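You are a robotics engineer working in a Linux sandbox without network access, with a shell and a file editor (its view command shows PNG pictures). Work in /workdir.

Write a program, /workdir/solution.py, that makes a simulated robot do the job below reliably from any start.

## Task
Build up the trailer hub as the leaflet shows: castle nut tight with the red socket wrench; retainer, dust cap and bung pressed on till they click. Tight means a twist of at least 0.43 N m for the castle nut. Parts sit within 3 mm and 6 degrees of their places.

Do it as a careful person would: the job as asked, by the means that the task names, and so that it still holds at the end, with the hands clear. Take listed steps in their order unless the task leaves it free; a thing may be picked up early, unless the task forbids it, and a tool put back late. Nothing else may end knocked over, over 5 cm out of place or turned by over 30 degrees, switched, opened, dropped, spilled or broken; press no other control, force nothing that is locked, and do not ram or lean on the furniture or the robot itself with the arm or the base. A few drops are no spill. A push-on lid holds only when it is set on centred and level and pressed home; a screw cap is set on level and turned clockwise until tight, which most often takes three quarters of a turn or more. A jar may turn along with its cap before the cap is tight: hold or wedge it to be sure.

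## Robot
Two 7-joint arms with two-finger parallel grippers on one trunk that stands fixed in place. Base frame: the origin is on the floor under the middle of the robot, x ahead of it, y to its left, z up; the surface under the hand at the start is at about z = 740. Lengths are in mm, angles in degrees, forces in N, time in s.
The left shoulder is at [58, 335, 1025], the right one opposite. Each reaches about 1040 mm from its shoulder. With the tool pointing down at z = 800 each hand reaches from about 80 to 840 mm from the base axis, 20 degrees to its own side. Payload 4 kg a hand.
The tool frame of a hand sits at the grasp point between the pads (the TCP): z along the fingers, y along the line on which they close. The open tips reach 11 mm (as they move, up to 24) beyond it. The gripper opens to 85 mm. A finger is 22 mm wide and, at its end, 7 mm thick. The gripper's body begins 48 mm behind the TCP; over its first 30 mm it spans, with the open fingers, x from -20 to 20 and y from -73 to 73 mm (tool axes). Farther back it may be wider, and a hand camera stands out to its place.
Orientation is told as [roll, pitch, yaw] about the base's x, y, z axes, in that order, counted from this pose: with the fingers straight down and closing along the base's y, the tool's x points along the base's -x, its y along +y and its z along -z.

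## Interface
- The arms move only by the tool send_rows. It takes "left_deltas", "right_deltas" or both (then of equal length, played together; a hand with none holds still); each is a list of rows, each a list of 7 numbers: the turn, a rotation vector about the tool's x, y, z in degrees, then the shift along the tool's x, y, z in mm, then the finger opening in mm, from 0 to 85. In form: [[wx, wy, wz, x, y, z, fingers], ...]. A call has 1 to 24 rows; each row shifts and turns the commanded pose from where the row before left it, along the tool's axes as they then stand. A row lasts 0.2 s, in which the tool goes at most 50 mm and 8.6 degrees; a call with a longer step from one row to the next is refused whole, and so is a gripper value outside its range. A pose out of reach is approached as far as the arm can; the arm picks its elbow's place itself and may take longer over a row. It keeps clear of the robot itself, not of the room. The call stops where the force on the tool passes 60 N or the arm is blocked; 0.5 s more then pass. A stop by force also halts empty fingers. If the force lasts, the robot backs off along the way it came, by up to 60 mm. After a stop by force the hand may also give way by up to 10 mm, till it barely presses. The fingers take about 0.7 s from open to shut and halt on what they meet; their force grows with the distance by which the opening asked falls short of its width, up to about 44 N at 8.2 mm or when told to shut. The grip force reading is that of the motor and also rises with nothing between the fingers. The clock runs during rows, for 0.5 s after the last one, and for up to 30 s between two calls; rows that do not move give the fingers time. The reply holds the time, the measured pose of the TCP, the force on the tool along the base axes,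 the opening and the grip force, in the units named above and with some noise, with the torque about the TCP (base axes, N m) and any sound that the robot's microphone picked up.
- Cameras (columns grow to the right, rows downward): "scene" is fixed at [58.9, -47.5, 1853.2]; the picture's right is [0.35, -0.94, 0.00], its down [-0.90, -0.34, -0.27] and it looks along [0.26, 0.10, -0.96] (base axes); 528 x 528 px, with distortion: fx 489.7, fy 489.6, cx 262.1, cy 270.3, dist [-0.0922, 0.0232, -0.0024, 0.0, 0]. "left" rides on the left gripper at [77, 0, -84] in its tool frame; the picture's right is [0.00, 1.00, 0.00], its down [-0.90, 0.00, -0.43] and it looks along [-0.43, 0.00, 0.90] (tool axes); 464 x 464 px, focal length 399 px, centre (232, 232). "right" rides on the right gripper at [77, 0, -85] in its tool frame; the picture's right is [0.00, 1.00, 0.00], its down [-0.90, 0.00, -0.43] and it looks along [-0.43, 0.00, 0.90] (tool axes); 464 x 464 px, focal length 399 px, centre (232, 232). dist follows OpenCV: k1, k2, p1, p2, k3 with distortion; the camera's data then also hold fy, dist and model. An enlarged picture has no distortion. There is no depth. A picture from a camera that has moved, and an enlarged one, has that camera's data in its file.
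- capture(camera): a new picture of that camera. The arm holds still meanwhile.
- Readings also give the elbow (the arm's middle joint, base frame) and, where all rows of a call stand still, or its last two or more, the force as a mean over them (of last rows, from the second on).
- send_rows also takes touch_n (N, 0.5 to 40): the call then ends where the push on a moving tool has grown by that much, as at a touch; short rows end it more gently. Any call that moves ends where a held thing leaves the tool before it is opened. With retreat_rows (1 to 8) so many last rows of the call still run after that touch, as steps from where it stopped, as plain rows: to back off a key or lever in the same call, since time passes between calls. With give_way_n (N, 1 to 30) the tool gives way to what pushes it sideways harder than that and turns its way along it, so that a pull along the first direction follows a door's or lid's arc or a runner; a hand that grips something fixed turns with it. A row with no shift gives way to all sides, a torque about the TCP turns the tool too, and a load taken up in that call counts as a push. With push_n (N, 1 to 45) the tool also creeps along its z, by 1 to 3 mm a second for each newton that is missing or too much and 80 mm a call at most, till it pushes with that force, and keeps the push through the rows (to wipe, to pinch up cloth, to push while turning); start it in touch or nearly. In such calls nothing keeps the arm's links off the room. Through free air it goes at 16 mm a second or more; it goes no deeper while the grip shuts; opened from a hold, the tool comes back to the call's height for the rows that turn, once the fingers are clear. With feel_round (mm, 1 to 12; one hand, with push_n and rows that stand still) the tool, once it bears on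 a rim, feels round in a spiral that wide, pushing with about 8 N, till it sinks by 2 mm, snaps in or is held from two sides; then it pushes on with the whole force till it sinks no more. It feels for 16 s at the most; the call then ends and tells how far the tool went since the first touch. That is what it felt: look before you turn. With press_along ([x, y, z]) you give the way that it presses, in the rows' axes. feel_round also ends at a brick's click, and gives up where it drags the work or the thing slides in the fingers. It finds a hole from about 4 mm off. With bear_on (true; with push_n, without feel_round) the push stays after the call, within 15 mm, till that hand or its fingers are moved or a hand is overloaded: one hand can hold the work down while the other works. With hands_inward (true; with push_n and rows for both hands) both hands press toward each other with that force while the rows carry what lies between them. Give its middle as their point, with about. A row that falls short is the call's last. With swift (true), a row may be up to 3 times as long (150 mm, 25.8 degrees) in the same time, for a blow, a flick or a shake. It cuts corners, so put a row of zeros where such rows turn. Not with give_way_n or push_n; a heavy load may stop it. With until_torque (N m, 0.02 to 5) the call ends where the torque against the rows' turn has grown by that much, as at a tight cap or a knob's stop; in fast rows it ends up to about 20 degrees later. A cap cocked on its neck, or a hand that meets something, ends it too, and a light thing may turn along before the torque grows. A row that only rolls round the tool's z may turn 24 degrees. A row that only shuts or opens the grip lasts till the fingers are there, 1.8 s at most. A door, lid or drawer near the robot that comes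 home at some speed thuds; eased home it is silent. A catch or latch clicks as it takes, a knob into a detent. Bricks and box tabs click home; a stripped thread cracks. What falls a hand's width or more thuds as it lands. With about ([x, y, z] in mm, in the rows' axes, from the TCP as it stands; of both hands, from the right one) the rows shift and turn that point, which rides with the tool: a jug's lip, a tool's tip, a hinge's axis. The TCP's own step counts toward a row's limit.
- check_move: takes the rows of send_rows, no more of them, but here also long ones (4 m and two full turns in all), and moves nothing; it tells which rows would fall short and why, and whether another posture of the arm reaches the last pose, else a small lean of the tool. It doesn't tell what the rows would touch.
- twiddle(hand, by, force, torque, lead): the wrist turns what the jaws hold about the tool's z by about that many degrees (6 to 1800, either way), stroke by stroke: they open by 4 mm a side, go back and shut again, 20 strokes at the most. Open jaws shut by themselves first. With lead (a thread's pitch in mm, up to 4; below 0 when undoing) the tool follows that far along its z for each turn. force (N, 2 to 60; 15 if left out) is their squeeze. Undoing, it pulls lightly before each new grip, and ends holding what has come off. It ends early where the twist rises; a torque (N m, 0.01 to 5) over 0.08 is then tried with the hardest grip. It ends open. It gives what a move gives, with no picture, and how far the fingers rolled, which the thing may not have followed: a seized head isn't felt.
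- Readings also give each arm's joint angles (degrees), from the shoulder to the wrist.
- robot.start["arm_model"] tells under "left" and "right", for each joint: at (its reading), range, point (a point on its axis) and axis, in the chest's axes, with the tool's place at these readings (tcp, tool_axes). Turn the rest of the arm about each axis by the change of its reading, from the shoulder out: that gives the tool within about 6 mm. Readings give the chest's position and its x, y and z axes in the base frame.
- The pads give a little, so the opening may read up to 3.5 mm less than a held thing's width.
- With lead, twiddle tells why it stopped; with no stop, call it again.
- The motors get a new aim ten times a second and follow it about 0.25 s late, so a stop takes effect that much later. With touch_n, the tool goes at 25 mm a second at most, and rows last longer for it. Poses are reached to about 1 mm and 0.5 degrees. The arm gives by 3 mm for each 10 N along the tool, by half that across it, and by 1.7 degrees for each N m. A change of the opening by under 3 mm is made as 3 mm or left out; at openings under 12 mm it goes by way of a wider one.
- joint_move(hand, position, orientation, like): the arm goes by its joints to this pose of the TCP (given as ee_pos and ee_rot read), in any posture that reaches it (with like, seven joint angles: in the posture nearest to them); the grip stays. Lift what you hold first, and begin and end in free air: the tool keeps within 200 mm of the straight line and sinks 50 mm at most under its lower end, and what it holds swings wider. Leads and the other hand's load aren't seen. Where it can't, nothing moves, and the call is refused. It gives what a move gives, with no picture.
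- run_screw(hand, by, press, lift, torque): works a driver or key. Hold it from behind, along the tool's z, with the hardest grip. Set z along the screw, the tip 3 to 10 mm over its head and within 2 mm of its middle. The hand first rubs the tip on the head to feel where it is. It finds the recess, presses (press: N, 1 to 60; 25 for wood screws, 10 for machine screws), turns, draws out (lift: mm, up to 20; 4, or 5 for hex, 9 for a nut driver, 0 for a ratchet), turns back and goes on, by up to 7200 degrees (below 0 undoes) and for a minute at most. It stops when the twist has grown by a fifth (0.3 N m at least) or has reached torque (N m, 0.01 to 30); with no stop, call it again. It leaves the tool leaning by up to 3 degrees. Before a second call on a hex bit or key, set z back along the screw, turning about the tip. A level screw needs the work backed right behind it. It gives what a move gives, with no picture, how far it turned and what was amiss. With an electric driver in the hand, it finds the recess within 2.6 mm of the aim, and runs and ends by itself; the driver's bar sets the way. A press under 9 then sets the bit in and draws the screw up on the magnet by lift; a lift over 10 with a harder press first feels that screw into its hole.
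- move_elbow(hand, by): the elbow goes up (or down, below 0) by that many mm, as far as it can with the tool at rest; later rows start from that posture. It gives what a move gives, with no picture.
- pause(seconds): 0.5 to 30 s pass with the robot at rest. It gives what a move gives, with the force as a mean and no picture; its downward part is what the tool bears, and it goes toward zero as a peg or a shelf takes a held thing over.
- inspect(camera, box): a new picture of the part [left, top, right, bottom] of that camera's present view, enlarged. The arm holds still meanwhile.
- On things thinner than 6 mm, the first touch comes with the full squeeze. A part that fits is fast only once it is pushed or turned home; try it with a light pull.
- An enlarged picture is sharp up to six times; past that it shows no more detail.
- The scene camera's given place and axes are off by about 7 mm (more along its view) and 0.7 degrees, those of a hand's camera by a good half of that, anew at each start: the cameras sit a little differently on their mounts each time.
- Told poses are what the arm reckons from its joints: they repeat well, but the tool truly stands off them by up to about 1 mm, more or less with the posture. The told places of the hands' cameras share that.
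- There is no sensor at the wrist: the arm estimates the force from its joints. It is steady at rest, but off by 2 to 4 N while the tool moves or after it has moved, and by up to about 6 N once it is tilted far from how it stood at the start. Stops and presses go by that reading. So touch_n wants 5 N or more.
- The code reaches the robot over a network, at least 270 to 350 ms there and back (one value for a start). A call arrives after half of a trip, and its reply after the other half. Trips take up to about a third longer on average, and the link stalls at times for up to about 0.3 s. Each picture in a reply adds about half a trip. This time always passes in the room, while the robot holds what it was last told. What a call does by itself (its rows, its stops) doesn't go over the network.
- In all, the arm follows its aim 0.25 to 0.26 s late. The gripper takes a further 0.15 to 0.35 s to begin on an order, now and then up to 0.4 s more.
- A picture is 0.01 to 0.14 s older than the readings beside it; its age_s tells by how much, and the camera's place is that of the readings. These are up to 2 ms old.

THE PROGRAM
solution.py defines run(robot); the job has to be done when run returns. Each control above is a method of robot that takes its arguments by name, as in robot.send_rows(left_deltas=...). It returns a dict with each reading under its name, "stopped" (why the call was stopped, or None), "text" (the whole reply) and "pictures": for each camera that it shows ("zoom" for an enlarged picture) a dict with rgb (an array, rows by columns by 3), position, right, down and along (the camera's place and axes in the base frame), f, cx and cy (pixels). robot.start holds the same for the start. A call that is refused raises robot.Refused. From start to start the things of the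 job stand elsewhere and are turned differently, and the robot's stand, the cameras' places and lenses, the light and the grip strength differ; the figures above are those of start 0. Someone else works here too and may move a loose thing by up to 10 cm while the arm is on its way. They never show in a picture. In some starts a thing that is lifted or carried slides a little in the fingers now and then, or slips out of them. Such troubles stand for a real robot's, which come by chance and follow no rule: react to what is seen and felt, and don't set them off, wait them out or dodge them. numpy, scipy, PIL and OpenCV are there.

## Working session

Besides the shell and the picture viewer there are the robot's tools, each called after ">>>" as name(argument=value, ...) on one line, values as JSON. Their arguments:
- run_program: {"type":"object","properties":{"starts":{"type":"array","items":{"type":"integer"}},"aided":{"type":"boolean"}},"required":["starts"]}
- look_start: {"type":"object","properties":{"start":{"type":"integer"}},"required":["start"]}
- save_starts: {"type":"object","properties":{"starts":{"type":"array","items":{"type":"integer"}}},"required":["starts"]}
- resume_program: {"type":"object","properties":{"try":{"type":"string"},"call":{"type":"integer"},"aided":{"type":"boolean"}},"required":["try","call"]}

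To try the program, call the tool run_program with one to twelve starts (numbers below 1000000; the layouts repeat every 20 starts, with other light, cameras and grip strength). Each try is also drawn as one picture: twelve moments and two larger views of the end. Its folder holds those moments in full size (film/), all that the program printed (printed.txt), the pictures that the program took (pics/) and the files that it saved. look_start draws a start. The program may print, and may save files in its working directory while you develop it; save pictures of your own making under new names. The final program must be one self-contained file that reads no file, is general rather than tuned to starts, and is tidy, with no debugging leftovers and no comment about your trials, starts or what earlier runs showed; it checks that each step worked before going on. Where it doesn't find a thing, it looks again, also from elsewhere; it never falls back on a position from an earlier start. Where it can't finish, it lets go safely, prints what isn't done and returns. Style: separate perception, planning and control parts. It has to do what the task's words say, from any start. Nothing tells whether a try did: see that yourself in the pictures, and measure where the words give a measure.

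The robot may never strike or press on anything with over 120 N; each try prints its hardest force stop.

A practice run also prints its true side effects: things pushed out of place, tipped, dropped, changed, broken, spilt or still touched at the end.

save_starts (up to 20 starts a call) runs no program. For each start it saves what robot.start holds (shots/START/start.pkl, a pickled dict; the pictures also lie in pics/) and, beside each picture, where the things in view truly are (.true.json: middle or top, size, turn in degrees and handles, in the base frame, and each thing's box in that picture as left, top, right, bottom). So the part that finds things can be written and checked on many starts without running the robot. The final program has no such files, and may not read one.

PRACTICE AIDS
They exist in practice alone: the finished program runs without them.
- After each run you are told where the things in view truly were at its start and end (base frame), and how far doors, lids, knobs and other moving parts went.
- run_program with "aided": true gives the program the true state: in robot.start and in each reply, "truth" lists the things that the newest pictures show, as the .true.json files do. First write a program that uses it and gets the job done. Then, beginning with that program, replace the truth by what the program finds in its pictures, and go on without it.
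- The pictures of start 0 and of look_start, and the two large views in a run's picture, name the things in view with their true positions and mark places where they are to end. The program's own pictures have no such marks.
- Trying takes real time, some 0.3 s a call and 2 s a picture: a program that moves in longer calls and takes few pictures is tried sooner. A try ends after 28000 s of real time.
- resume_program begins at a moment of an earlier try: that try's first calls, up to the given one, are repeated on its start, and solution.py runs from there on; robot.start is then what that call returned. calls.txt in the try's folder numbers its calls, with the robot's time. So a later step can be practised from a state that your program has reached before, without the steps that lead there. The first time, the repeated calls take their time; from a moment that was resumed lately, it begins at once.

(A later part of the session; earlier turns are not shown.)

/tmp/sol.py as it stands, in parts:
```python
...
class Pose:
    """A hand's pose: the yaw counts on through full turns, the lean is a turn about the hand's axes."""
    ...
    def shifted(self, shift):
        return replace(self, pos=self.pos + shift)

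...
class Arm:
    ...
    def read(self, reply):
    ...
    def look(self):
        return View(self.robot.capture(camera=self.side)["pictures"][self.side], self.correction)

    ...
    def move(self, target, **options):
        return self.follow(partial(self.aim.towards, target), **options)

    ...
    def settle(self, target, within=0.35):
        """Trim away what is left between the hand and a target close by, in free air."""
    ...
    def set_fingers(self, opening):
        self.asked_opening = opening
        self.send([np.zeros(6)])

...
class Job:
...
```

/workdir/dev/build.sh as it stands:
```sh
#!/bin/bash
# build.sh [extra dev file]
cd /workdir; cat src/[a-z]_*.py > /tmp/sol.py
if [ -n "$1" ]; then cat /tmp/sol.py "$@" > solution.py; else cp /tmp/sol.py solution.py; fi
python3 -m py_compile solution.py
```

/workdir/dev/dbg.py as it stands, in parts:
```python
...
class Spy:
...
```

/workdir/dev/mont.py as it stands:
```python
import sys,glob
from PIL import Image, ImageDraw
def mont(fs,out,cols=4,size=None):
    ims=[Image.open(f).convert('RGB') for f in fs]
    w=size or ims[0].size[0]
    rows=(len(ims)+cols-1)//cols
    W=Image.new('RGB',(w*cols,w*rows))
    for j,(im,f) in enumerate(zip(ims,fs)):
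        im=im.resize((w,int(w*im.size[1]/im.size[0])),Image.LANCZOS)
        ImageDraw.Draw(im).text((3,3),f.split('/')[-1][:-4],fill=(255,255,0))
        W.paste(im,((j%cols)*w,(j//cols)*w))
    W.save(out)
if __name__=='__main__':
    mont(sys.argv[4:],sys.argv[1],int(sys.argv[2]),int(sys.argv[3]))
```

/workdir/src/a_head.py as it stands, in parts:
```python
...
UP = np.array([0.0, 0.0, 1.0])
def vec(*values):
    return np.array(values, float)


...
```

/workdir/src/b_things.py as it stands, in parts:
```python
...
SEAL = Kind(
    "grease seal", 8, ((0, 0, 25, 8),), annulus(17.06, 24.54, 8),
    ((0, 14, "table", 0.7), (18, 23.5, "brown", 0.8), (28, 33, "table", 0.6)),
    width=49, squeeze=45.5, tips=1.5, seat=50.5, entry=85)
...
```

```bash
        for arm in self.arms:
            arm.park()
        while self.scene.spindle is None and self.surveys < 3:
            self.survey()
        if self.scene.spindle is None:
            raise Trouble("the spindle isn't to be seen")
        for arm in self.arms[::-1]:
            self.measure_spindle(arm)

    def find(self, kind):
        """Where a loose thing was last seen. If that isn't known, look for it."""
        for _ in range(3):
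            if kind in self.scene.loose:
                break
            self.survey()
        if kind not in self.scene.loose:
            raise Trouble(f"the {kind.name} isn't to be seen")
        return self.scene.loose[kind]

    # ---- taking things and putting them down

    def choose_grasp(self, thing, arms):
        obstacles = self.scene.obstacles(thing.kind)
        choices = [(merit + 2 * (arm is self.arm), arm, pose) for arm in arms
                   for merit, pose in grasp_choices(arm.reach, thing, obstacles)]
        if not choices:
            raise Trouble(f"the {thing.kind.name} is out of reach")
        _, arm, pose = max(choices, key=lambda choice: choice[0])
        dbg('  grasp', arm.side, thing.pos, 'roll', round(arm.reach.roll(pose)), 'lean', pose.lean[1], 'gap', round(clearance(pose, thing.kind.width + FINGER_ROOM, obstacles)))
        return arm, pose

    def hover_over(self, kind):
        """Bring a hand over a loose thing and see that it is still there. Gives the grasp."""
        for _ in range(6):
            thing = self.find(kind)
            arm, pose = self.choose_grasp(thing, self.arms)
            self.use(arm)
            arm.asked_opening = 85.0
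            above = pose.at(TRAVEL_Z)
            arm.travel(arm.reach.eased(above.shifted(25 * above.rot[:, 0])) or arm.reach.eased(above))
            if kind not in self.scene.note(spot(arm.look(), self.scene.wanted())):
                dbg('  not there', kind.name)
                del self.scene.loose[kind]
            elif apart(self.scene.loose[kind].pos, thing.pos) < 20:
                return self.choose_grasp(self.scene.loose[kind], [arm])[1]
        raise Trouble(f"the {kind.name} doesn't stay where it is seen")

    def try_grasp(self, kind):
        """Close the fingers on a thing and lift it off. Tells whether it is held."""
        pose = self.hover_over(kind)
        arm, thing = self.arm, self.scene.loose[kind]
        arm.asked_opening = kind.width + FINGER_ROOM
        arm.travel(arm.reach.eased(pose.at(TRAVEL_Z)))
        ready = pose.shifted(UP * (kind.height - kind.tips + 12))
        if arm.feel_to(ready, touch=10.0, step=20.0):
            return False
        seen = locate(arm.look_at(thing.top, np.abs(kind.outline[:, :2]).max() + 8), thing, 8)
        dbg('  close', round(seen.match, 2), err(seen), 'moved', seen.pos - thing.pos)
        if seen.match < GOOD_MATCH + 0.1:
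            if seen.match > 0.3:
                self.scene.mistaken.append(thing)
            return False
        yaw = pose.yaw + (wrap(seen.yaw - kind.skew - pose.yaw, kind.period) if kind.period else 0)
        seen = replace(seen, rot=turn(UP * (yaw + kind.skew)))
        pose = grasp_pose(seen, yaw, pose.lean[1])
        arm.settle(pose.at(ready.pos[2]), within=0.5)
        if arm.feel_to(pose) and arm.pose.pos[2] > pose.pos[2] + 2:
            return False
        arm.settle(pose, within=0.5)
        arm.set_fingers(kind.squeeze)
        dbg('  gripped', arm.pose.pos - pose.pos, arm.opening, arm.force)
        if not kind.width - 4.5 < arm.opening < kind.width + 2:
            arm.set_fingers(kind.width + FINGER_ROOM)
            return False
        hold = seen.seen_from(arm.pose)
        self.hold, self.origin = hold.moved((0, -hold.pos[1], 0)), self.scene.loose.pop(kind) and seen
        arm.move(arm.aim.shifted(25 * UP), step=8.0)
        return True

    def take(self, kind):
        for _ in range(5):
            if self.try_grasp(kind):
                return
            dbg('  grasp failed')
            self.arm.rise()
        raise Trouble(f"the {kind.name} can't be grasped")

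    def check_hold(self):
        """See how the held thing lies in the fingers now."""
        arm, kind = self.arm, self.hold.kind
        if arm.opening < kind.width - 8:
            raise Slipped("it slipped from the fingers")
        carried = self.hold.carried_by(arm.pose)
        view = arm.look() if kind.height > 50 else arm.look_at(carried.top, kind.width / 2 + 10)
        seen = locate_held(view.seen_from(arm.pose), self.hold)
        dbg('  hold', round(seen.match, 2), seen.pos - self.hold.pos, err(seen.carried_by(arm.pose)))
        if seen.match > GOOD_MATCH:
            self.hold = seen

    def carry_to(self, foot, yaw):
        """Carry the held thing over a place, high enough to clear the spindle."""
        pose = carrying_pose(self.hold, at_height(foot, self.scene.stack_top + 25), yaw)
        pose = pose.at(max(pose.pos[2], TRAVEL_Z))
        self.arm.travel(self.arm.reach.eased(pose) or pose)

    def let_go(self):
        self.arm.set_fingers(self.hold.kind.width + 12)
        self.hold = None

    def put_back(self):
        """Stand the held thing where it was taken from, turned as it was."""
        arm, origin = self.arm, self.origin
        yaw = arm.reach.pose(origin.pos, 180).yaw
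        yaw += wrap(origin.yaw - skew_of(self.hold) - yaw)
        self.carry_to(origin.pos, yaw)
        self.check_hold()
        pose = carrying_pose(self.hold, origin.pos, yaw)
        if not arm.feel_to(pose.shifted(15 * UP), touch=10.0, step=20.0):
            self.check_hold()
            pose = carrying_pose(self.hold, origin.pos, yaw)
            arm.settle(pose.shifted(12 * UP), within=0.7)
            arm.feel_to(pose.shifted(-8 * UP), touch=6.0, step=2.0)
        self.let_go()
        self.scene.loose[origin.kind] = origin
        arm.rise(step=15.0)

    # ---- fitting things on the spindle

    @property
    def held_height(self):
        return self.hold.carried_by(self.arm.pose).pos[2] - TABLE_Z

    def lower_onto_spindle(self, yaw=None, roll=180.0):
        """Lower the held thing as far as it goes by itself, turned to `yaw` if that matters."""
        arm, kind = self.arm, self.hold.kind

        def hand_yaw():
            if yaw is None:
                return arm.reach.pose(self.axis, roll).yaw
            return arm.reach.nearest_yaw(self.axis, yaw - skew_of(self.hold), 60 if kind is WRENCH else 90, roll)

        self.carry_to(self.axis, hand_yaw())
        over = at_height(self.axis, self.scene.stack_top + 6)
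        for _ in range(3):
            arm.move(carrying_pose(self.hold, over + 10 * UP, hand_yaw()), step=20.0)
            self.check_hold()
            start = carrying_pose(self.hold, over, hand_yaw())
            arm.settle(start)
            lowest = start.pos[2] - (over[2] - TABLE_Z - kind.seat) - 4
            end = start.at(max(lowest, self.scene.spindle.top[2] - PALM_DEPTH))
            arm.feel_to(end)
            dbg('  lowered', round(self.held_height, 1), arm.pose.pos - start.pos, arm.force, err(self.hold.carried_by(arm.pose)))
            for width in (2.0, 4.0):
                if self.held_height > kind.entry:
                    arm.feel_for_hole(width)
                    arm.feel_to(arm.aim.at(end.pos[2]))
                    dbg('  felt', round(self.held_height, 1), arm.pose.pos - start.pos, arm.force)
            if self.held_height <= kind.entry:
                return
            arm.rise(start.pos[2] + 10, step=10.0)
        raise Trouble(f"the {kind.name} doesn't go onto the spindle")

    def see_on_spindle(self, kind):
        """Look at the part that was put on last."""
        arm = self.arm
        top = TABLE_Z + kind.seat + kind.height
        z = max(self.scene.stack_top, top) + 45
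        arm.rise(z, step=15.0)
        arm.asked_opening = 85.0
        arm.move(Pose(at_height(self.axis, z), arm.aim.yaw))
        view = arm.look_at(at_height(self.axis, top + 5), np.abs(kind.outline[:, :2]).max() + 12)
        seen = locate_on_spindle(view, kind, self.axis)
        dbg('  seen', round(seen.match, 2), 'over seat', round(seen.pos[2] - TABLE_Z - kind.seat, 1), err(seen))
        return seen

    def press_home(self, kind, force):
        """Press a part down with the finger tips. Gives how far over its seat it ends."""
        arm = self.arm
        tips = finger_reach(kind.press_opening)
        home = TABLE_Z + kind.seat + kind.height + tips
        start = arm.reach.pose(at_height(self.axis, max(self.scene.stack_top, home - tips) + tips + 12), 180)
        arm.asked_opening = kind.press_opening
        arm.move(start)
        arm.settle(start)
        arm.feel_to(start.at(home - 3), touch=6.0)
        return arm.press(force, until_click=kind.clicks) - home

    def seat(self, kind):
        """See that a part sits at its place, and press it there if it takes pressing."""
        seen = self.see_on_spindle(kind)
        if kind.press_opening is None:
            return seen
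        for force in (46.0, 53.0, 53.0):
            left = self.press_home(kind, 15.0 if kind is WASHER else force)
            dbg('  left', round(left, 1))
            clicked = self.arm.clicked
            seen = self.see_on_spindle(kind)
            if clicked or (left < SEAT_SLACK and not kind.clicks):
                return seen
        raise Trouble(f"the {kind.name} doesn't go home")

    def run_nut_down(self):
        """Turn the nut down its thread with the fingers, till it meets the washer."""
        arm = self.arm
        for _ in range(4):
            seen = self.see_on_spindle(NUT)
            if seen.match > GOOD_MATCH and seen.pos[2] - TABLE_Z - NUT.seat < 1.5:
                return seen
            yaw = arm.reach.nearest_yaw(self.axis, seen.yaw - NUT.skew, NUT.period)
            pose = grasp_pose(replace(seen, pos=at_height(self.axis, seen.pos[2])), yaw, 0.0)
            arm.asked_opening = NUT.width + 12
            arm.move(pose.shifted(25 * UP))
            arm.settle(pose.shifted(25 * UP))
            arm.feel_to(pose)
            arm.settle(pose)
            arm.twiddle(min(1080, 360 * (seen.pos[2] - TABLE_Z - NUT.seat + 1) / THREAD_PITCH), 15.0)
        raise Trouble("the castle nut doesn't run down its thread")

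    def pull_wrench(self):
        """Turn the wrench clockwise as far as the wrist goes, or till the nut is tight. Tells which."""
        arm = self.arm
        socket, idle = self.hold.carried_by(arm.pose).pos, arm.twist

        def room():
            return arm.aim.yaw - min(arm.reach.pose(socket, roll).yaw for roll in ROLL_RANGE)

        while room() > 3:
            stopped = arm.turn_about(socket, -min(room(), 100), turn_step=5.0, until_torque=TIGHT_TWIST - 0.2)
            dbg('  turned', round(arm.pose.yaw), arm.twist - idle, arm.force, stopped, tru(NUT), tru(HUB))
            for _ in range(8 if stopped else 0):
                arm.turn_about(socket, -2.5)
                dbg('  twist', round(arm.pose.yaw), round(arm.twist - idle, 2), arm.force)
                if arm.twist - idle >= TIGHT_TWIST:
                    return True
        return False

    def tighten_nut(self):
        nut = self.see_on_spindle(NUT)
        self.take(WRENCH)
        arm = self.arm
        start_roll = ROLL_RANGE[1] if arm.reach.sign > 0 else ROLL_RANGE[0]
        nut_yaw = nut.yaw
        for _ in range(4):
            self.lower_onto_spindle(nut_yaw, start_roll)
            arm.move(arm.aim.shifted(0.7 * UP))
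            tight = self.pull_wrench()
            arm.aim = arm.pose
            arm.turn_about(self.axis, 2.0)
            arm.rise(arm.pose.pos[2] + 40, step=8.0)
            self.check_hold()
            nut_yaw = self.hold.carried_by(arm.pose).yaw - 2.0
            if tight:
                break
        self.put_back()
        if not tight:
            raise Trouble("the castle nut doesn't get tight")

    def fit(self, kind):
        self.take(kind)
        self.lower_onto_spindle(self.scene.spindle.yaw + 45 if kind is HUB else None)
        self.let_go()
        seen = self.run_nut_down() if kind is NUT else self.seat(kind)
        self.scene.fitted.append(replace(seen, pos=at_height(self.axis, TABLE_Z + kind.seat)))

    def build(self):
        self.prepare()
        for kind in PARTS:
            dbg('==', kind.name)
            self.fit(kind)
            if kind is NUT:
                dbg('== wrench')
                self.tighten_nut()
        for arm in self.arms:
            arm.park()


def run(robot):
    Job(robot).build()
E
cat > /workdir/dev/dbg.py <<'E'


# ---------------- development only
import pickle, traceback
np.set_printoptions(precision=1, suppress=True, linewidth=220, legacy='1.25')
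VERBOSE = False
TRUTH = {}; CLOCK = [0]; LOG = []
def dbg(*a): print('%4.0f' % CLOCK[0], *[round(x, 2) if isinstance(x, float) else x for x in a])
def tru(kind):
    t = TRUTH.get(kind.name)
    return t and (t['centre'], t['yaw'], t['tilt'])
def err(thing):
    t = TRUTH.get(thing.kind.name)
    if not t: return ''
    e = thing.pos + thing.axis * thing.kind.height / 2 - t['centre']
    return 'e(%.1f %.1f %.1f%s t%d)' % (*e, ' y%.0f' % wrap(thing.yaw - t['yaw'] + 45 * (thing.kind is HUB), thing.kind.period) if thing.kind.period else '', t['tilt'])
class Spy:
    def __init__(s, r): s.r = r; s.start = r.start; s.Refused = r.Refused
    def __getattr__(s, n):
        def f(**k):
            r = getattr(s.r, n)(**k)
            CLOCK[0] = r.get('time', CLOCK[0])
            if r.get('pictures'):
                for t in r.get('truth', []): TRUTH[t['name']] = t
            h = [l for l in r.get('text', '').splitlines() if l.startswith('heard')]
            if h: dbg('   ', h)
            return r
        return f
def _rec(name):
    f = globals()[name]
    def g(view, *a):
        LOG.append((name, {k: v for k, v in view.__dict__.items() if k in ('rgb', 'focal', 'centre', 'pos', 'rot')},
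                    [(x.kind.name, x.pos, x.rot) if isinstance(x, Thing) else x.name if isinstance(x, Kind) else x for x in a], dict(TRUTH), CLOCK[0]))
        return f(view, *a)
    globals()[name] = g
_rec('locate_held'); _rec('locate_on_spindle')
_run = run
def run(robot):
    try: _run(Spy(robot))
    except Exception: print(traceback.format_exc()[-900:])
    pickle.dump(LOG, open('log.pkl', 'wb'))
E
cd /workdir; dev/build.sh dev/dbg.py; wc -l solution.py
```

```text
1348 solution.py
```

>>> run_program(starts=[4], aided=true)

```text
start 4: the program ran to its end; ended at 203 s after 110 calls; force stops 0; side effects: none; picture: runs/023_start4/film.png
truly, at the start (base frame, mm): grease seal middle [396.0, 99.0, 744.0], turned 150.0 degrees; large bearing middle [388.0, -45.0, 747.0], turned 68.0 degrees; hub casting middle [472.0, 335.0, 775.0], turned 36.0 degrees; small bearing middle [485.0, 169.0, 747.0], turned 5.0 degrees; spindle washer middle [420.0, -140.0, 760.0], turned -90.0 degrees; castle nut middle [371.0, -218.0, 747.0], turned 163.0 degrees; nut retainer middle [573.0, -216.0, 746.0], turned 108.0 degrees; dust cap middle [481.0, -246.0, 759.0], turned -21.0 degrees; rubber bung middle [573.0, -145.0, 747.0], turned 88.0 degrees; red socket wrench middle [537.0, -368.0, 779.0], turned -104.0 degrees
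truly, at the end (base frame, mm): grease seal middle [387.0, 97.0, 744.0], turned 141.0 degrees; large bearing middle [530.0, -1.0, 808.0], turned 71.0 degrees; hub casting middle [472.0, 335.0, 775.0], turned 36.0 degrees; spindle washer middle [420.0, -140.0, 760.0], turned -90.0 degrees; castle nut middle [371.0, -218.0, 747.0], turned 163.0 degrees; nut retainer middle [573.0, -216.0, 746.0], turned 108.0 degrees; dust cap middle [481.0, -246.0, 759.0], turned -21.0 degrees; rubber bung middle [573.0, -145.0, 747.0], turned 88.0 degrees; trailer hub leaflet middle [823.0, -62.0, 873.0], turned -90.0 degrees; red socket wrench middle [537.0, -368.0, 779.0], turned -104.0 degrees
-0.8 740. ] 0.09
  90    calib [-2.   3.  -0.6 -0.1 -0.1  0.1 -1.4  0.4 -0.5] [0.99, 0.98, 0.89, 0.96, 1.0, 1.0] [array([0.2, 0. ]), array([0. , 0.1]), array([ 0. , -0.1])]
  90 axis left [529.6  -0.4 740. ] -0.4
  90 == grease seal
  90   grasp left [398.3  98.  740. ] roll 180 lean 0.0 gap 26
  94   grasp left [396.1  99.  740. ] roll 180 lean 0.0 gap 26
 104   close 0.91 e(0.1 -0.1 0.0 t0) moved [-0.  -0.1  0. ]
 114   gripped [-0.1  0.2  0.5] 45.6 [0.8 0.9 2.6]
 121    held [-1.5 -1.5  3. ] 0.0 swung [-1.5 -1.5  3. ] 0.0 ang 0.0
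 121   hold 0.0 [-1.5 -1.5  3. ] e(143.4 -95.3 156.4 t0)
 130   lowered 74.5 [ -1.4  -0.  -74.5] [0.7 1.1 0.7] e(141.3 -97.4 74.5 t0)
 135    on spindle grease seal [ -3.6   2.5 -15.1] 0.42 along -13.5 tilt 0.6
 135   seen 0.42 over seat -12.2 e(139.8 -95.5 38.3 t0)
 135 == large bearing
 135   grasp left [386.3 -45.8 740. ] roll 190 lean 0.0 gap 25
 139   grasp left [387.3 -45.  740. ] roll 190 lean 0.0 gap 25
 149   close 0.97 e(-0.0 -0.8 0.5 t0) moved [ 0.7 -0.8  0. ]
 161   gripped [-0.2 -0.1  0.1] 42.8 [0.2 1.3 1. ]
 168    held [ 0.3  0.3 -0.7] 0.99 swung [-0.1  0.3 -0.4] 0.98 ang 0.6
 168   hold 0.99 [ 0.3  0.3 -0.7] e(-0.1 -0.2 0.8 t0)
 177   lowered 75.4 [  0.1   0.3 -73.6] [1.2 1.5 1.1] e(-0.3 -0.1 -83.1 t0)
 182    on spindle large bearing [-0.1  0.3 16.3] 0.73 along -0.8 tilt 0.1
 182   seen 0.73 over seat 17.0 e(-0.3 -0.3 1.0 t0)
 201    pressed [531.3   0.4 838.8] [-2.9  1.7 46.9] 27.3 False
 203    stop [529.4   1.3 846.5] [ 1.1  2.2 -0.5] stopped in row 5 (left hand): the held thing left the tool; the commanded pose is now the 
.clicks) - home
           ~~~~~~~~~^^^^^^^^^^^^^^^^^^^^^^^^^^^^^^^^
  File "solution.py", line 890, in press
    self.move(start.shifted(5 * UP), step=10.0)
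    ~~~~~~~~~^^^^^^^^^^^^^^^^^^^^^^^^^^^^^^^^^^
  File "solution.py", line 806, in move
    return self.follow(partial(self.aim.towards, target), **options)
           ~~~~~~~~~~~^^^^^^^^^^^^^^^^^^^^^^^^^^^^^^^^^^^^^^^^^^^^^^
  File "solution.py", line 801, in follow
    if self.send(rows[first:first + 24], **options):
       ~~~~~~~~~^^^^^^^^^^^^^^^^^^^^^^^^^^^^^^^^^^^
  File "solution.py", line 789, in send
    return self.take_reply(self.robot.send_rows(**{f"{self.side}_deltas": rows}, **options))
           ~~~~~~~~~~~~~~~^^^^^^^^^^^^^^^^^^^^^^^^^^^^^^^^^^^^^^^^^^^^^^^^^^^^^^^^^^^^^^^^^^
  File "solution.py", line 784, in take_reply
    raise Slipped("it slipped from the fingers")
<run_path>.Slipped: it slipped from the fingers
```

```bash
cd /workdir; wc -l src/*; head -30 runs/023_start4/printed.txt; grep -h -i -A6 "seal" runs/00[5-8]*/printed.txt | cut -c1-200 | head -50; sed -n 40,75p runs/023_start4/calls.txt | cut -c1-200; ls runs/023_start4/pics | tail -22
```

```text
   71 src/a_head.py
  150 src/b_things.py
  333 src/c_see.py
  167 src/d_plan.py
  191 src/e_control.py
  395 src/f_job.py
 1307 total
  36 leaflet (array([734., 144.]), array([ 730., -268.]))
  36 survey [('hub ca', 1.0, 'e(2.8 -2.2 0.0 y-0 t0)'), ('spindl', 1.0, 'e(-2.3 -1.3 0.0 t0)'), ('nut re', 0.98, 'e(-0.2 1.1 0.0 t0)'), ('red so', 0.98, 'e(-1.5 -0.3 0.0 y0 t0)'), ('castle', 0.95, 'e(1.4 -2.1 0.0 y0 t0)'), ('small ', 0.95, 'e(3.0 -3.4 0.5 t0)'), ('rubber', 0.92, 'e(-0.2 1.5 0.0 t0)'), ('dust c', 0.9, 'e(-1.8 -2.4 0.0 t0)'), ('grease', 0.87, 'e(2.3 -1.0 0.0 t0)'), ('large ', 0.73, 'e(0.5 0.5 0.5 t0)')]
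  62    calib [-0.2 -1.8  5.3 -0.3  0.  -0.1  2.3 -1.1  0.1] [0.98, 0.99, 0.86, 0.96, 1.0, 1.0] [array([ 0., -0.]), array([0.2, 0.1]), array([ 0.2, -0.1])]
  62 axis right [531.1  -0.8 740. ] 0.09
  90    calib [-2.   3.  -0.6 -0.1 -0.1  0.1 -1.4  0.4 -0.5] [0.99, 0.98, 0.89, 0.96, 1.0, 1.0] [array([0.2, 0. ]), array([0. , 0.1]), array([ 0. , -0.1])]
  90 axis left [529.6  -0.4 740. ] -0.4
  90 == grease seal
  90   grasp left [398.3  98.  740. ] roll 180 lean 0.0 gap 26
  94   grasp left [396.1  99.  740. ] roll 180 lean 0.0 gap 26
 104   close 0.91 e(0.1 -0.1 0.0 t0) moved [-0.  -0.1  0. ]
 114   gripped [-0.1  0.2  0.5] 45.6 [0.8 0.9 2.6]
 121    held [-1.5 -1.5  3. ] 0.0 swung [-1.5 -1.5  3. ] 0.0 ang 0.0
 121   hold 0.0 [-1.5 -1.5  3. ] e(143.4 -95.3 156.4 t0)
 130   lowered 74.5 [ -1.4  -0.  -74.5] [0.7 1.1 0.7] e(141.3 -97.4 74.5 t0)
 135    on spindle grease seal [ -3.6   2.5 -15.1] 0.42 along -13.5 tilt 0.6
 135   seen 0.42 over seat -12.2 e(139.8 -95.5 38.3 t0)
 135 == large bearing
 135   grasp left [386.3 -45.8 740. ] roll 190 lean 0.0 gap 25
 139   grasp left [387.3 -45.  740. ] roll 190 lean 0.0 gap 25
 149   close 0.97 e(-0.0 -0.8 0.5 t0) moved [ 0.7 -0.8  0. ]
 161   gripped [-0.2 -0.1  0.1] 42.8 [0.2 1.3 1. ]
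 168    held [ 0.3  0.3 -0.7] 0.99 swung [-0.1  0.3 -0.4] 0.98 ang 0.6
 168   hold 0.99 [ 0.3  0.3 -0.7] e(-0.1 -0.2 0.8 t0)
 177   lowered 75.4 [  0.1   0.3 -73.6] [1.2 1.5 1.1] e(-0.3 -0.1 -83.1 t0)
 182    on spindle large bearing [-0.1  0.3 16.3] 0.73 along -0.8 tilt 0.1
 182   seen 0.73 over seat 17.0 e(-0.3 -0.3 1.0 t0)
 201    pressed [531.3   0.4 838.8] [-2.9  1.7 46.9] 27.3 False
 203    stop [529.4   1.3 846.5] [ 1.1  2.2 -0.5] stopped in row 5 (left hand): the held thing left the tool; the commanded pose is now the 
.clicks) - home
           ~~~~~~~~~^^^^^^^^^^^^^^^^^^^^^^^^^^^^^^^^
grease seal [([396.0, 99.0, 744.0], 150.0, 0)]
left go [395.9  99.  762.5] -> [395.7  98.8 762. ] [0.1, 0.1, 45.0] F [0.4 1.1 0.5] op 69.1 stop None q [23.4, 40.5, -15.7, 113.4, 21.1, 28.9, 80.8] []
   trim [-0.2  -0.1  -0.29] [-0.    0.14  0.1 ]
   grip 0 t 38.1 [395.7  98.7 764.2] [0.1, 0.0, 45.1] F [-0.2  2.9  2.9] M [-0.5, 0.11, -0.04] op 24.8 gf 49.8 []
left go [395.9  99.  787.5] -> [395.8  99.  787.8] [0.0, 0.0, 45.1] F [-0.1  0.5 -0.6] op 24.8 stop None q [22.0, 37.4, -17.7, 112.7, 19.8, 32.8, 81.8] []
[([396.0, 99.0, 767.0], 147.0, 0)]
left go [529.7  -0.4 930. ] -> [529.9  -0.2 929.6] [0.2, 0.0, 45.1] F [ 0.1 -0.8 -0.2] op 24.8 stop None q [24.6, 43.3, -21.2, 66.9, 15.1, 72.6, 89.9] []
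--
AFTER grease seal [([530.0, 0.0, 795.0], 146.0, 0)]
large bearing [([388.0, -45.0, 747.0], 68.0, 0)]
left go [387.9 -45.4 763.4] -> [387.8 -45.4 763. ] [-0.1, 0.0, 45.1] F [0.9 1.3 0.5] op 63.2 stop None q [37.2, 47.8, -18.6, 95.0, 21.3, 40.7, 68.4] []
   trim [-0.2   0.05 -0.43] [-0.07 -0.07  0.1 ]
   grip 0 t 65.6 [387.6 -45.5 763.3] [-0.1, 0.0, 44.7] F [0.1 1.5 2.1] M [-0.35, 0.01, 0.05] op 42.8 gf 49.5 []
left go [387.9 -45.4 788.4] -> [387.3 -45.1 788.5] [-0.1, 0.0, 44.7] F [ 0.4  2.5 -0.5] op 42.8 stop None q [36.4, 45.2, -20.0, 94.5, 20.5, 43.8, 69.4] []
[([388.0, -45.0, 773.0], 68.0, 0)]
--
[('large bearing', [([530.0, 0.0, 810.0], 69.0, 0)]), ('grease seal', [([530.0, 0.0, 795.0], 146.0, 0)])]
left go [472.  334.4 804.7] -> [472.  334.6 804.2] [0.0, 0.0, 35.3] F [1.4 2.2 0.7] op 76.3 stop None q [-16.7, 36.6, -22.9, 111.1, 22.9, 36.7, 124.0] []
   trim [ 0.    0.1  -0.27] [ 0.   0.  -0.1]
   grip 0 t 113.8 [472.2 334.6 805.4] [0.1, -0.1, 35.3] F [1.  1.8 0.5] M [-0.45, 0.12, -0.07] op 56.4 gf 49.2 []
left go [472.  334.4 829.7] -> [471.5 334.2 829.6] [0.1, 0.0, 35.4] F [-0.3  1.1 -6.2] op 56.4 stop None q [-18.2, 33.8, -24.9, 109.9, 21.1, 40.8, 125.4] []
left go [472.  334.4 970. ] -> [471.7 334.4 970.3] [0.0, 0.0, 35.3] F [ 0.6  1.2 -6.7] op 56.4 stop None q [-23.9, 21.6, -31.7, 98.1, 12.4, 63.8, 133.2] []
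left go [529.7  -0.4 970. ] -> [530.7   1.1 969.8] [-0.1, 0.1, 90.1] F [ 1.2  1.2 -7.2] op 56.4 stop None q [26.0, 40.9, -18.4, 63.0, 12.3, 77.8, 47.1] []
40 85.6 s inspect
41 89.8 s send_rows
42 90.2 s capture
43 90.7 s inspect
44 93.7 s send_rows
45 94.1 s capture
46 96.3 s send_rows
47 104.4 s send_rows
48 104.7 s inspect
49 106.1 s send_rows
50 107.2 s send_rows
51 108.3 s send_rows
52 109.4 s send_rows
53 111.3 s send_rows
54 112.3 s send_rows
55 113.9 s send_rows
56 115.6 s send_rows
57 117.8 s send_rows
58 119.4 s send_rows
59 120.7 s send_rows
60 121.0 s inspect
61 122.3 s send_rows
62 123.3 s send_rows
63 124.4 s send_rows
64 125.4 s send_rows
65 130.0 s send_rows
66 131.5 s send_rows
67 133.7 s send_rows
68 135.3 s send_rows
69 135.6 s inspect
70 137.1 s send_rows
71 138.8 s send_rows
72 139.2 s capture
73 141.4 s send_rows
74 149.2 s send_rows
75 149.5 s inspect
052_zoom.json
052_zoom.png
055_left.json
055_left.png
056_zoom.json
056_zoom.png
058_left.json
058_left.png
063_zoom.json
063_zoom.png
077_zoom.json
077_zoom.png
088_zoom.json
088_zoom.png
092_left.json
092_left.png
096_zoom.json
096_zoom.png
111_zoom.json
111_zoom.png
121_zoom.json
121_zoom.png
```

```bash
cd /workdir; grep -n -i "seal" runs/0[01]*/solution.py | cut -c1-200 | head; for r in 006 007 008 009 010; do echo == $r; grep -i -B1 -A9 "seal" runs/${r}_start4/printed.txt | cut -c1-180 | head -24; done; ls runs/023_start4/film
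```

```text
runs/003_start4/solution.py:57:    for n in ['grease seal','large bearing','small bearing','hub casting']:
runs/005_start4/solution.py:94:    z=pick('grease seal',[395.9,99.0],49,741.5)
runs/005_start4/solution.py:96:    down(A,50,6,4); A.go(A.p+[0,0,2]); robot.capture(camera=A.side); grip(A,56); look('grease seal')
runs/007_start4/solution.py:75:        r=robot.capture(camera='left'); print(tag,truth(r,'large bearing'),truth(r,'grease seal')); return r
runs/008_start4/solution.py:86:    A.go([S[0],S[1],915],step=10,quiet=True); grip(A,85); tr('large bearing','grease seal')
runs/009_start4/solution.py:87:    A.go([S[0],S[1],915],step=10,quiet=True); grip(A,85); tr('large bearing','grease seal')
runs/010_start4/solution.py:89:    A.go([S[0],S[1],915],step=10,quiet=True); grip(A,85); tr('large bearing','grease seal')
== 006
== 007
== 008
   grip 85 t 104.5 [530.   -0.1 860. ] [0.1, 0.3, 44.8] F [ 2.1  1.5 -0.6] M [-0.19, 0.32, -0.15] op 85.2 gf 0.1 []
[('large bearing', [([530.0, 0.0, 810.0], 69.0, 0)]), ('grease seal', [([530.0, 0.0, 795.0], 146.0, 0)])]
left go [472.  334.4 804.7] -> [472.  334.6 804.2] [0.0, 0.0, 35.3] F [1.4 2.2 0.7] op 76.3 stop None q [-16.7, 36.6, -22.9, 111.1, 22.9, 36.7, 124.0] []
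   trim [ 0.    0.1  -0.27] [ 0.   0.  -0.1]
   grip 0 t 113.8 [472.2 334.6 805.4] [0.1, -0.1, 35.3] F [1.  1.8 0.5] M [-0.45, 0.12, -0.07] op 56.4 gf 49.2 []
left go [472.  334.4 829.7] -> [471.5 334.2 829.6] [0.1, 0.0, 35.4] F [-0.3  1.1 -6.2] op 56.4 stop None q [-18.2, 33.8, -24.9, 109.9, 21.1, 40.8, 125.4] []
left go [472.  334.4 970. ] -> [471.7 334.4 970.3] [0.0, 0.0, 35.3] F [ 0.6  1.2 -6.7] op 56.4 stop None q [-23.9, 21.6, -31.7, 98.1, 12.4, 63.8, 133.2] []
left go [529.7  -0.4 970. ] -> [530.7   1.1 969.8] [-0.1, 0.1, 90.1] F [ 1.2  1.2 -7.2] op 56.4 stop None q [26.0, 40.9, -18.4, 63.0, 12.3, 77.8, 47.1] []
left go [529.7  -0.4 950. ] -> [530.9  -0.1 949.8] [-0.1, 0.1, 90.1] F [ 1.6  0.8 -6.8] op 56.4 stop None q [26.0, 41.8, -18.3, 65.2, 12.6, 74.8, 46.7] []
   trim [-0.9  -0.15  0.4 ] [-0.1 -0.1  0.1]
   down t 129.6 [529.5  -0.4 860.3] [-0.2, 0.1, 90.1] F [ 0.4  1.4 -3.7] M [-0.18, 0.19, 0.15] op 56.4 gf 49.3 ["stopped in row 21 (left hand): the force on the tool changed by as 
== 009
   grip 85 t 104.3 [530.7  -0.6 837.6] [0.0, 0.1, 44.8] F [1.3 1.2 0.6] M [-0.29, 0.13, -0.01] op 84.9 gf 0.0 []
[('large bearing', [([530.0, 0.0, 806.0], 69.0, 0)]), ('grease seal', [([530.0, 0.0, 795.0], 146.0, 0)])]
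== 010
   grip 85 t 109.9 [529.1   0.4 889.5] [0.0, 0.3, 44.9] F [1.7 1.5 1.1] M [-0.3, 0.42, -0.04] op 85.2 gf 0.1 []
[('large bearing', [([530.0, 0.0, 813.0], 67.0, 7)]), ('grease seal', [([530.0, 0.0, 795.0], 146.0, 0)])]
00_0s.png
01_13s.png
02_29s.png
03_48s.png
04_70s.png
05_83s.png
06_104s.png
07_118s.png
08_139s.png
09_158s.png
10_190s.png
11_203s.png
```

View /workdir/runs/023_start4/film.png

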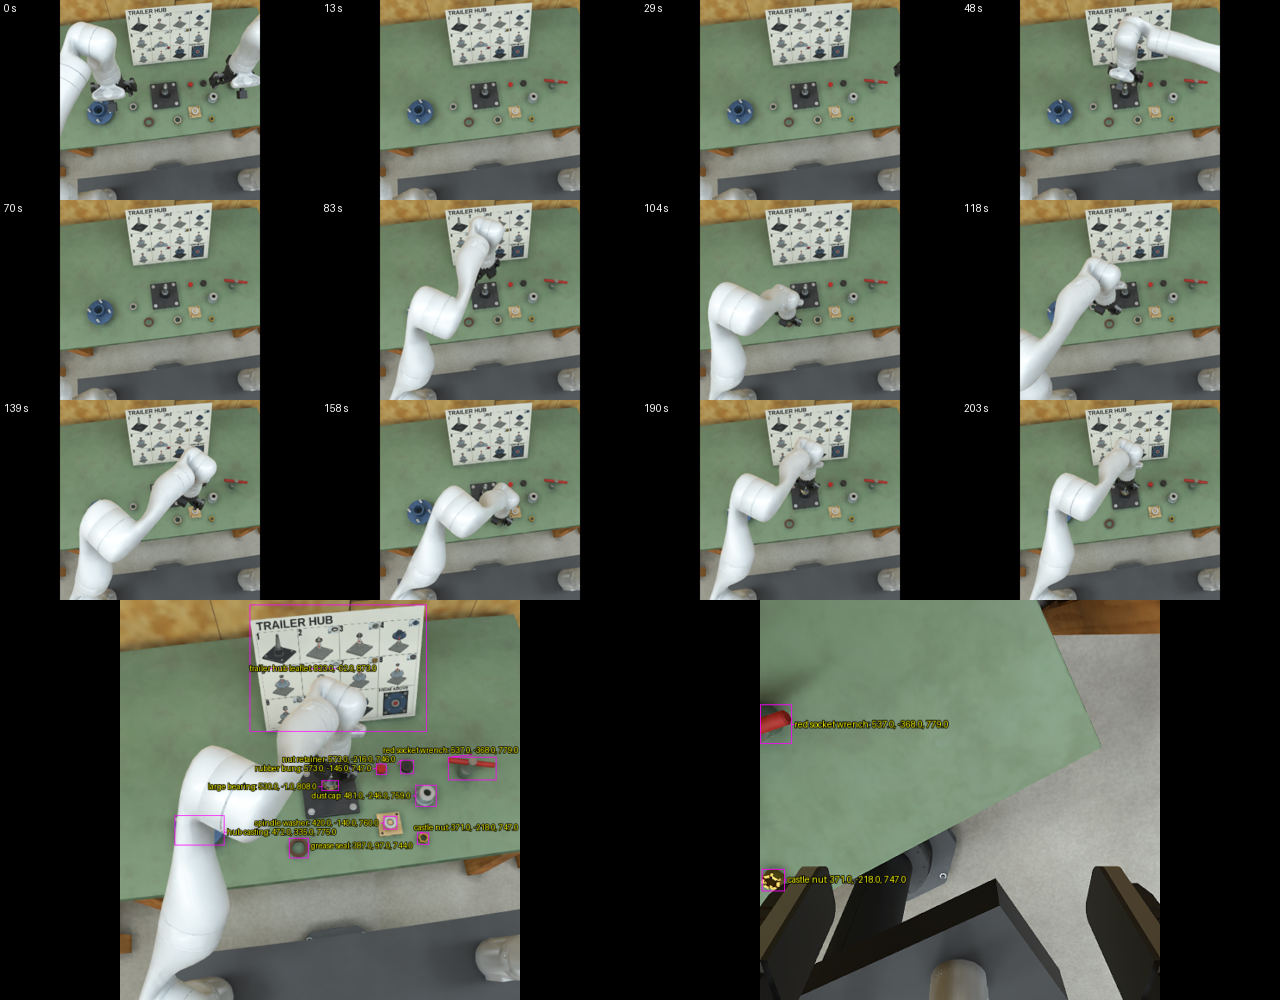

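```bash
cd /workdir; ls runs/005_start4/pics | grep png | tail -12; cut -c1-220 runs/005_start4/printed.txt | head -30; python3 dev/mont.py /tmp/m.png 4 400 $(ls runs/005_start4/pics/*.png | sed -n 4,11p)
```

```text
070_left.png
077_left.png
082_left.png
087_left.png
090_left.png
091_zoom.png
094_left.png
101_left.png
104_left.png
110_left.png
114_left.png
115_zoom.png
right go [ 400. -350. 1050.] -> [ 400.  -350.2 1050.2] [0.2, -0.1, 0.0] F [-0.4  0.7  2.7] op 85.2 stop None q [-63.8, 19.1, -78.2, 98.9, 18.9, 77.6, 162.0] []
left go [370. 210. 800.] -> [369.9 210.3 800. ] [-0.1, 0.0, 45.1] F [0.9 1.2 0.6] op 85.2 stop None q [9.8, 29.6, -14.8, 126.4, 16.8, 25.7, 97.0] []
   grip 85 t 6.0 [369.6 210.6 770.1] [-0.1, -0.1, 44.9] F [0.1 0.8 1.5] M [-0.28, 0.13, 0.04] op 85.2 gf 0.0 []
   down t 11.0 [370.8 210.5 750.9] [-0.1, -0.1, 44.9] F [0.4 0.1 0.8] M [-0.11, 0.33, 0.0] op 85.2 gf 0.1 ["stopped in row 21 (left hand): the force on the tool changed by as much as was asked; the commanded pose now lie
   grip 49 t 13.6 [368.8 209.9 769.9] [-0.1, -0.1, 44.9] F [0.4 1.4 0.6] M [-0.24, 0.06, -0.14] op 49.3 gf 0.0 []
   down t 17.0 [369.8 209.6 761.1] [-0.1, 0.0, 44.9] F [1.2 0.9 1. ] M [-0.19, 0.28, -0.02] op 49.3 gf 0.0 ["stopped in row 13 (left hand): the force on the tool changed by as much as was asked; the commanded pose now li
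   grip 24 t 19.6 [369.2 210.  770.1] [-0.1, 0.0, 44.9] F [ 0.9 -0.1  0.2] M [-0.01, 0.16, -0.08] op 24.5 gf 0.1 []
   down t 22.2 [369.7 210.2 763.9] [-0.1, 0.0, 44.9] F [1.4 1.1 2.1] M [-0.16, 0.28, 0.12] op 24.5 gf 0.4 ["stopped in row 9 (left hand): the force on the tool changed by as much as was asked; the commanded pose now lies
   grip 0 t 24.8 [370.  210.1 769.5] [-0.1, 0.0, 44.9] F [0.4 1.5 0.1] M [-0.12, 0.01, -0.17] op 0.0 gf 36.1 []
   down t 27.6 [370.1 210.4 763.8] [-0.1, 0.0, 44.9] F [0.  1.3 0.6] M [0.07, 0.03, 0.07] op 0.0 gf 36.0 ["stopped in row 9 (left hand): the force on the tool changed by as much as was asked; the commanded pose now lies 
left go [370. 210. 900.] -> [369.8 209.5 900.7] [-0.2, -0.1, 45.0] F [ 1.  -0.6  1.3] op 0.0 stop None q [1.3, 16.7, -24.4, 119.2, 9.6, 45.6, 103.6] []
grease seal [([396.0, 99.0, 744.0], 150.0, 0)]
left go [395.9  99.  762.5] -> [395.7  98.8 762. ] [0.1, 0.1, 45.0] F [0.4 1.1 0.5] op 69.1 stop None q [23.4, 40.5, -15.7, 113.4, 21.1, 28.9, 80.8] []
   trim [-0.2  -0.1  -0.29] [-0.    0.14  0.1 ]
   grip 0 t 38.1 [395.7  98.7 764.2] [0.1, 0.0, 45.1] F [-0.2  2.9  2.9] M [-0.5, 0.11, -0.04] op 24.8 gf 49.8 []
left go [395.9  99.  787.5] -> [395.8  99.  787.8] [0.0, 0.0, 45.1] F [-0.1  0.5 -0.6] op 24.8 stop None q [22.0, 37.4, -17.7, 112.7, 19.8, 32.8, 81.8] []
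[([396.0, 99.0, 767.0], 147.0, 0)]
left go [529.7  -0.4 930. ] -> [529.9  -0.2 929.6] [0.2, 0.0, 45.1] F [ 0.1 -0.8 -0.2] op 24.8 stop None q [24.6, 43.3, -21.2, 66.9, 15.1, 72.6, 89.9] []
left go [529.7  -0.4 880. ] -> [529.8  -0.3 879.3] [0.1, 0.0, 45.1] F [1.3 0.3 1. ] op 45.9 stop None q [24.5, 46.1, -20.6, 71.4, 16.2, 65.5, 88.8] []
   trim [0.4  0.05 0.8 ] [0.07 0.07 0.1 ]
   down t 51.2 [530.7  -0.4 834.8] [-0.1, 0.0, 45.1] F [1.2 0.2 1.5] M [-0.1, 0.3, 0.02] op 48.4 gf 50.1 ["stopped in row 13 (left hand): the force on the tool changed by as much as was asked; the commanded pose now lies
left go [530.7  -0.4 836.8] -> [529.7  -0.2 837. ] [-0.1, 0.0, 45.1] F [ 0.   1.3 -0.1] op 48.4 stop None q [24.6, 48.8, -20.0, 74.6, 17.4, 59.5, 87.7] []
   grip 56 t 54.2 [529.8  -0.1 836.7] [-0.1, 0.0, 45.1] F [-0.1  1.3  0. ] M [-0.31, 0.13, -0.11] op 56.4 gf 0.1 []
AFTER grease seal [([530.0, 0.0, 795.0], 146.0, 0)]
large bearing [([388.0, -45.0, 747.0], 68.0, 0)]
left go [387.9 -45.4 763.4] -> [387.8 -45.4 763. ] [-0.1, 0.0, 45.1] F [0.9 1.3 0.5] op 63.2 stop None q [37.2, 47.8, -18.6, 95.0, 21.3, 40.7, 68.4] []
   trim [-0.2   0.05 -0.43] [-0.07 -0.07  0.1 ]
   grip 0 t 65.6 [387.6 -45.5 763.3] [-0.1, 0.0, 44.7] F [0.1 1.5 2.1] M [-0.35, 0.01, 0.05] op 42.8 gf 49.5 []
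left go [387.9 -45.4 788.4] -> [387.3 -45.1 788.5] [-0.1, 0.0, 44.7] F [ 0.4  2.5 -0.5] op 42.8 stop None q [36.4, 45.2, -20.0, 94.5, 20.5, 43.8, 69.4] []
[([388.0, -45.0, 773.0], 68.0, 0)]
```

View /tmp/m.png

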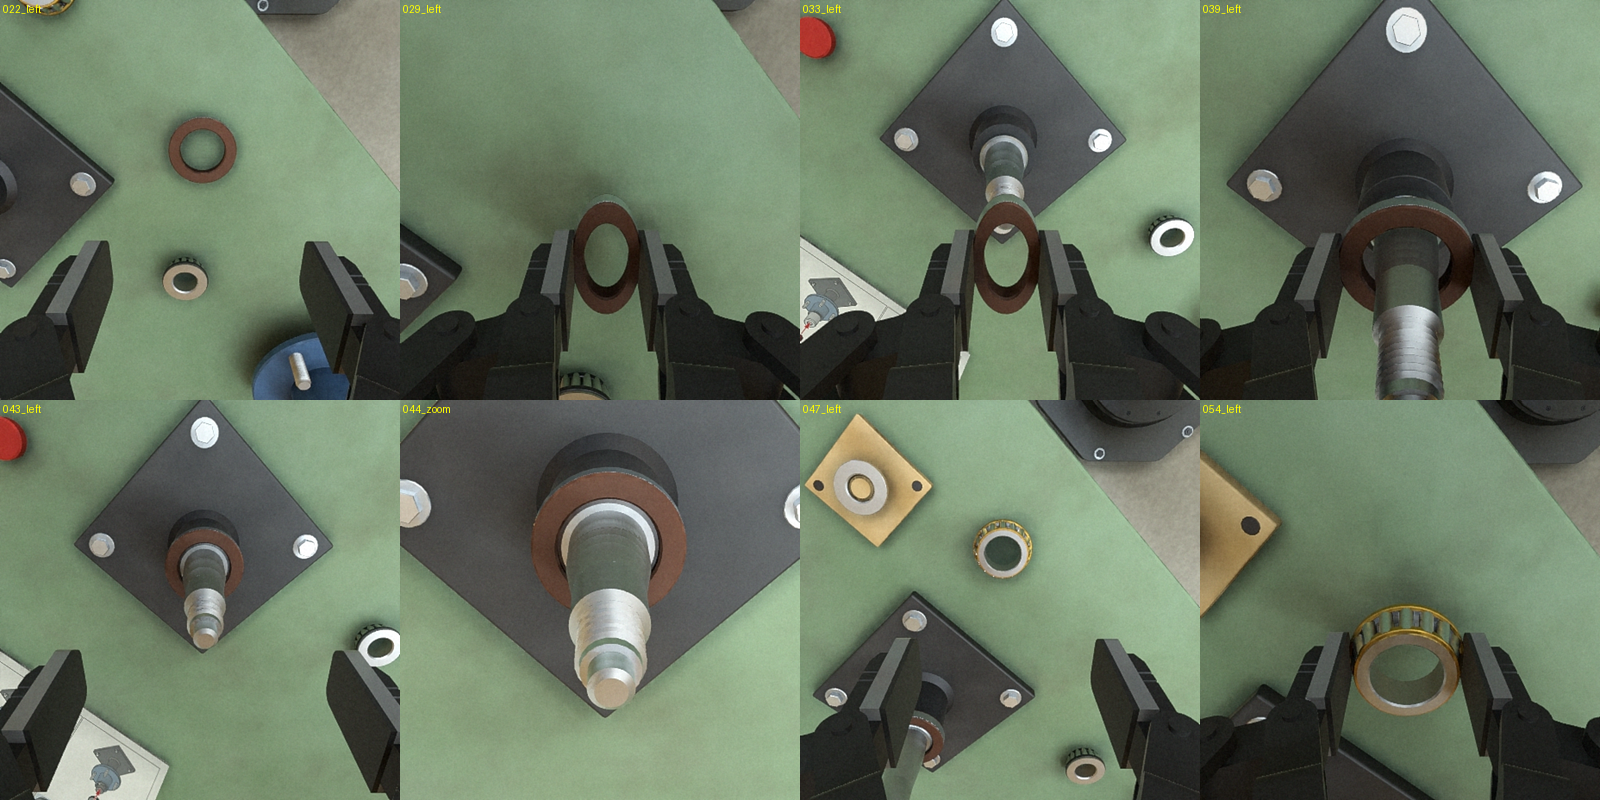

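```bash
cd /workdir; cat > dev/x1.py <<'E'
def attach(robot, side, opening):
    r = Spy(robot); st = dict(r.pause(seconds=0.5)); st['pictures'] = {}
    for s in ('left', 'right'): st['pictures'][s] = r.capture(camera=s)['pictures'][s]
    r.start = st
    job = Job(r); job.arm = job.arms[side == 'right']; job.arm.asked_opening = opening
    return r, job, job.arm
def run(robot):
    r, job, arm = attach(robot, 'left', 69)
    home = arm.pose
    for ask in (45.5, 43, 40, 36):
        arm.look(); c = TRUTH['grease seal']['centre']
        p = Pose(vec(c[0], c[1], home.pos[2]), home.yaw); arm.move(p); arm.settle(p)
        arm.asked_opening = ask
        rep = r.send_rows(left_deltas=[[0, 0, 0, 0, 0, 0, ask]]); arm.read(rep)
        dbg(ask, arm.opening, rep['left_grasp_force'], arm.force)
        try:
            for dz, step in ((25, 8), (170, 30)):
                arm.move(arm.aim.shifted(dz * UP), step=step); arm.look(); dbg('  up', tru(SEAL), arm.opening)
            arm.move(arm.aim.shifted((100, -50, 0))); arm.move(arm.aim.shifted((-100, 50, 0))); arm.look(); dbg('  swung', tru(SEAL), arm.opening, r.pause(seconds=.5)['left_grasp_force'])
        except Slipped: dbg('slipped')
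        arm.move(p.shifted(3 * UP), step=20); arm.set_fingers(69); arm.move(p.shifted(30 * UP))
E
dev/build.sh dev/dbg.py dev/x1.py
```

```text
(no output)
```

>>> resume_program(try="023_start4", call=54, aided=true)

```text
start 4: the program ran to its end; ended at 201 s after 67 calls; force stops 0; side effects: none; picture: runs/024_start4/film.png
truly, at the start (base frame, mm): grease seal middle [396.0, 99.0, 744.0], turned 150.0 degrees; large bearing middle [388.0, -45.0, 747.0], turned 68.0 degrees; hub casting middle [472.0, 335.0, 775.0], turned 36.0 degrees; small bearing middle [485.0, 169.0, 747.0], turned 5.0 degrees; spindle washer middle [420.0, -140.0, 760.0], turned -90.0 degrees; castle nut middle [371.0, -218.0, 747.0], turned 163.0 degrees; nut retainer middle [573.0, -216.0, 746.0], turned 108.0 degrees; dust cap middle [481.0, -246.0, 759.0], turned -21.0 degrees; rubber bung middle [573.0, -145.0, 747.0], turned 88.0 degrees; red socket wrench middle [537.0, -368.0, 779.0], turned -104.0 degrees
truly, at the end (base frame, mm): grease seal middle [399.0, 99.0, 744.0], turned 153.0 degrees; large bearing middle [388.0, -45.0, 747.0], turned 68.0 degrees; hub casting middle [472.0, 335.0, 775.0], turned 36.0 degrees; small bearing middle [485.0, 169.0, 747.0], turned 5.0 degrees; spindle washer middle [420.0, -140.0, 760.0], turned -90.0 degrees; castle nut middle [371.0, -218.0, 747.0], turned 163.0 degrees; nut retainer middle [573.0, -216.0, 746.0], turned 108.0 degrees; dust cap middle [481.0, -246.0, 759.0], turned -21.0 degrees; rubber bung middle [573.0, -145.0, 747.0], turned 88.0 degrees; red socket wrench middle [537.0, -368.0, 779.0], turned -104.0 degrees; trailer hub leaflet middle [823.0, -62.0, 873.0], turned -90.0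 degrees
 118 45.5 45.9 0.9 [1.6 1.6 0.4]
 120   up ([396.0, 99.0, 766.0], 150.0, 0) 45.9
 122   up ([397.0, 99.0, 744.0], 150.0, 0) 45.3
 128   swung ([397.0, 99.0, 744.0], 150.0, 0) 45.3 0.1
 142 43 44.0 2.2 [ 1.5  0.2 -0.1]
 143   up ([397.0, 100.0, 768.0], 150.0, 0) 43.7
 146   up ([397.0, 100.0, 938.0], 150.0, 0) 43.7
 152   swung ([397.0, 100.0, 938.0], 150.0, 0) 43.7 1.7
 164 40 40.3 3.4 [ 1.5  1.2 -0.5]
 165   up ([398.0, 99.0, 769.0], 151.0, 0) 40.3
 168   up ([398.0, 99.0, 939.0], 151.0, 0) 40.3
 173   swung ([398.0, 99.0, 938.0], 151.0, 0) 40.3 2.8
 183 36 37.5 5.8 [-0.4 -0.6  2.5]
 185   up ([397.0, 99.0, 769.0], 152.0, 0) 37.5
 188   up ([397.0, 100.0, 937.0], 152.0, 0) 37.5
 194   swung ([398.0, 99.0, 937.0], 152.0, 0) 37.5 4.3
```

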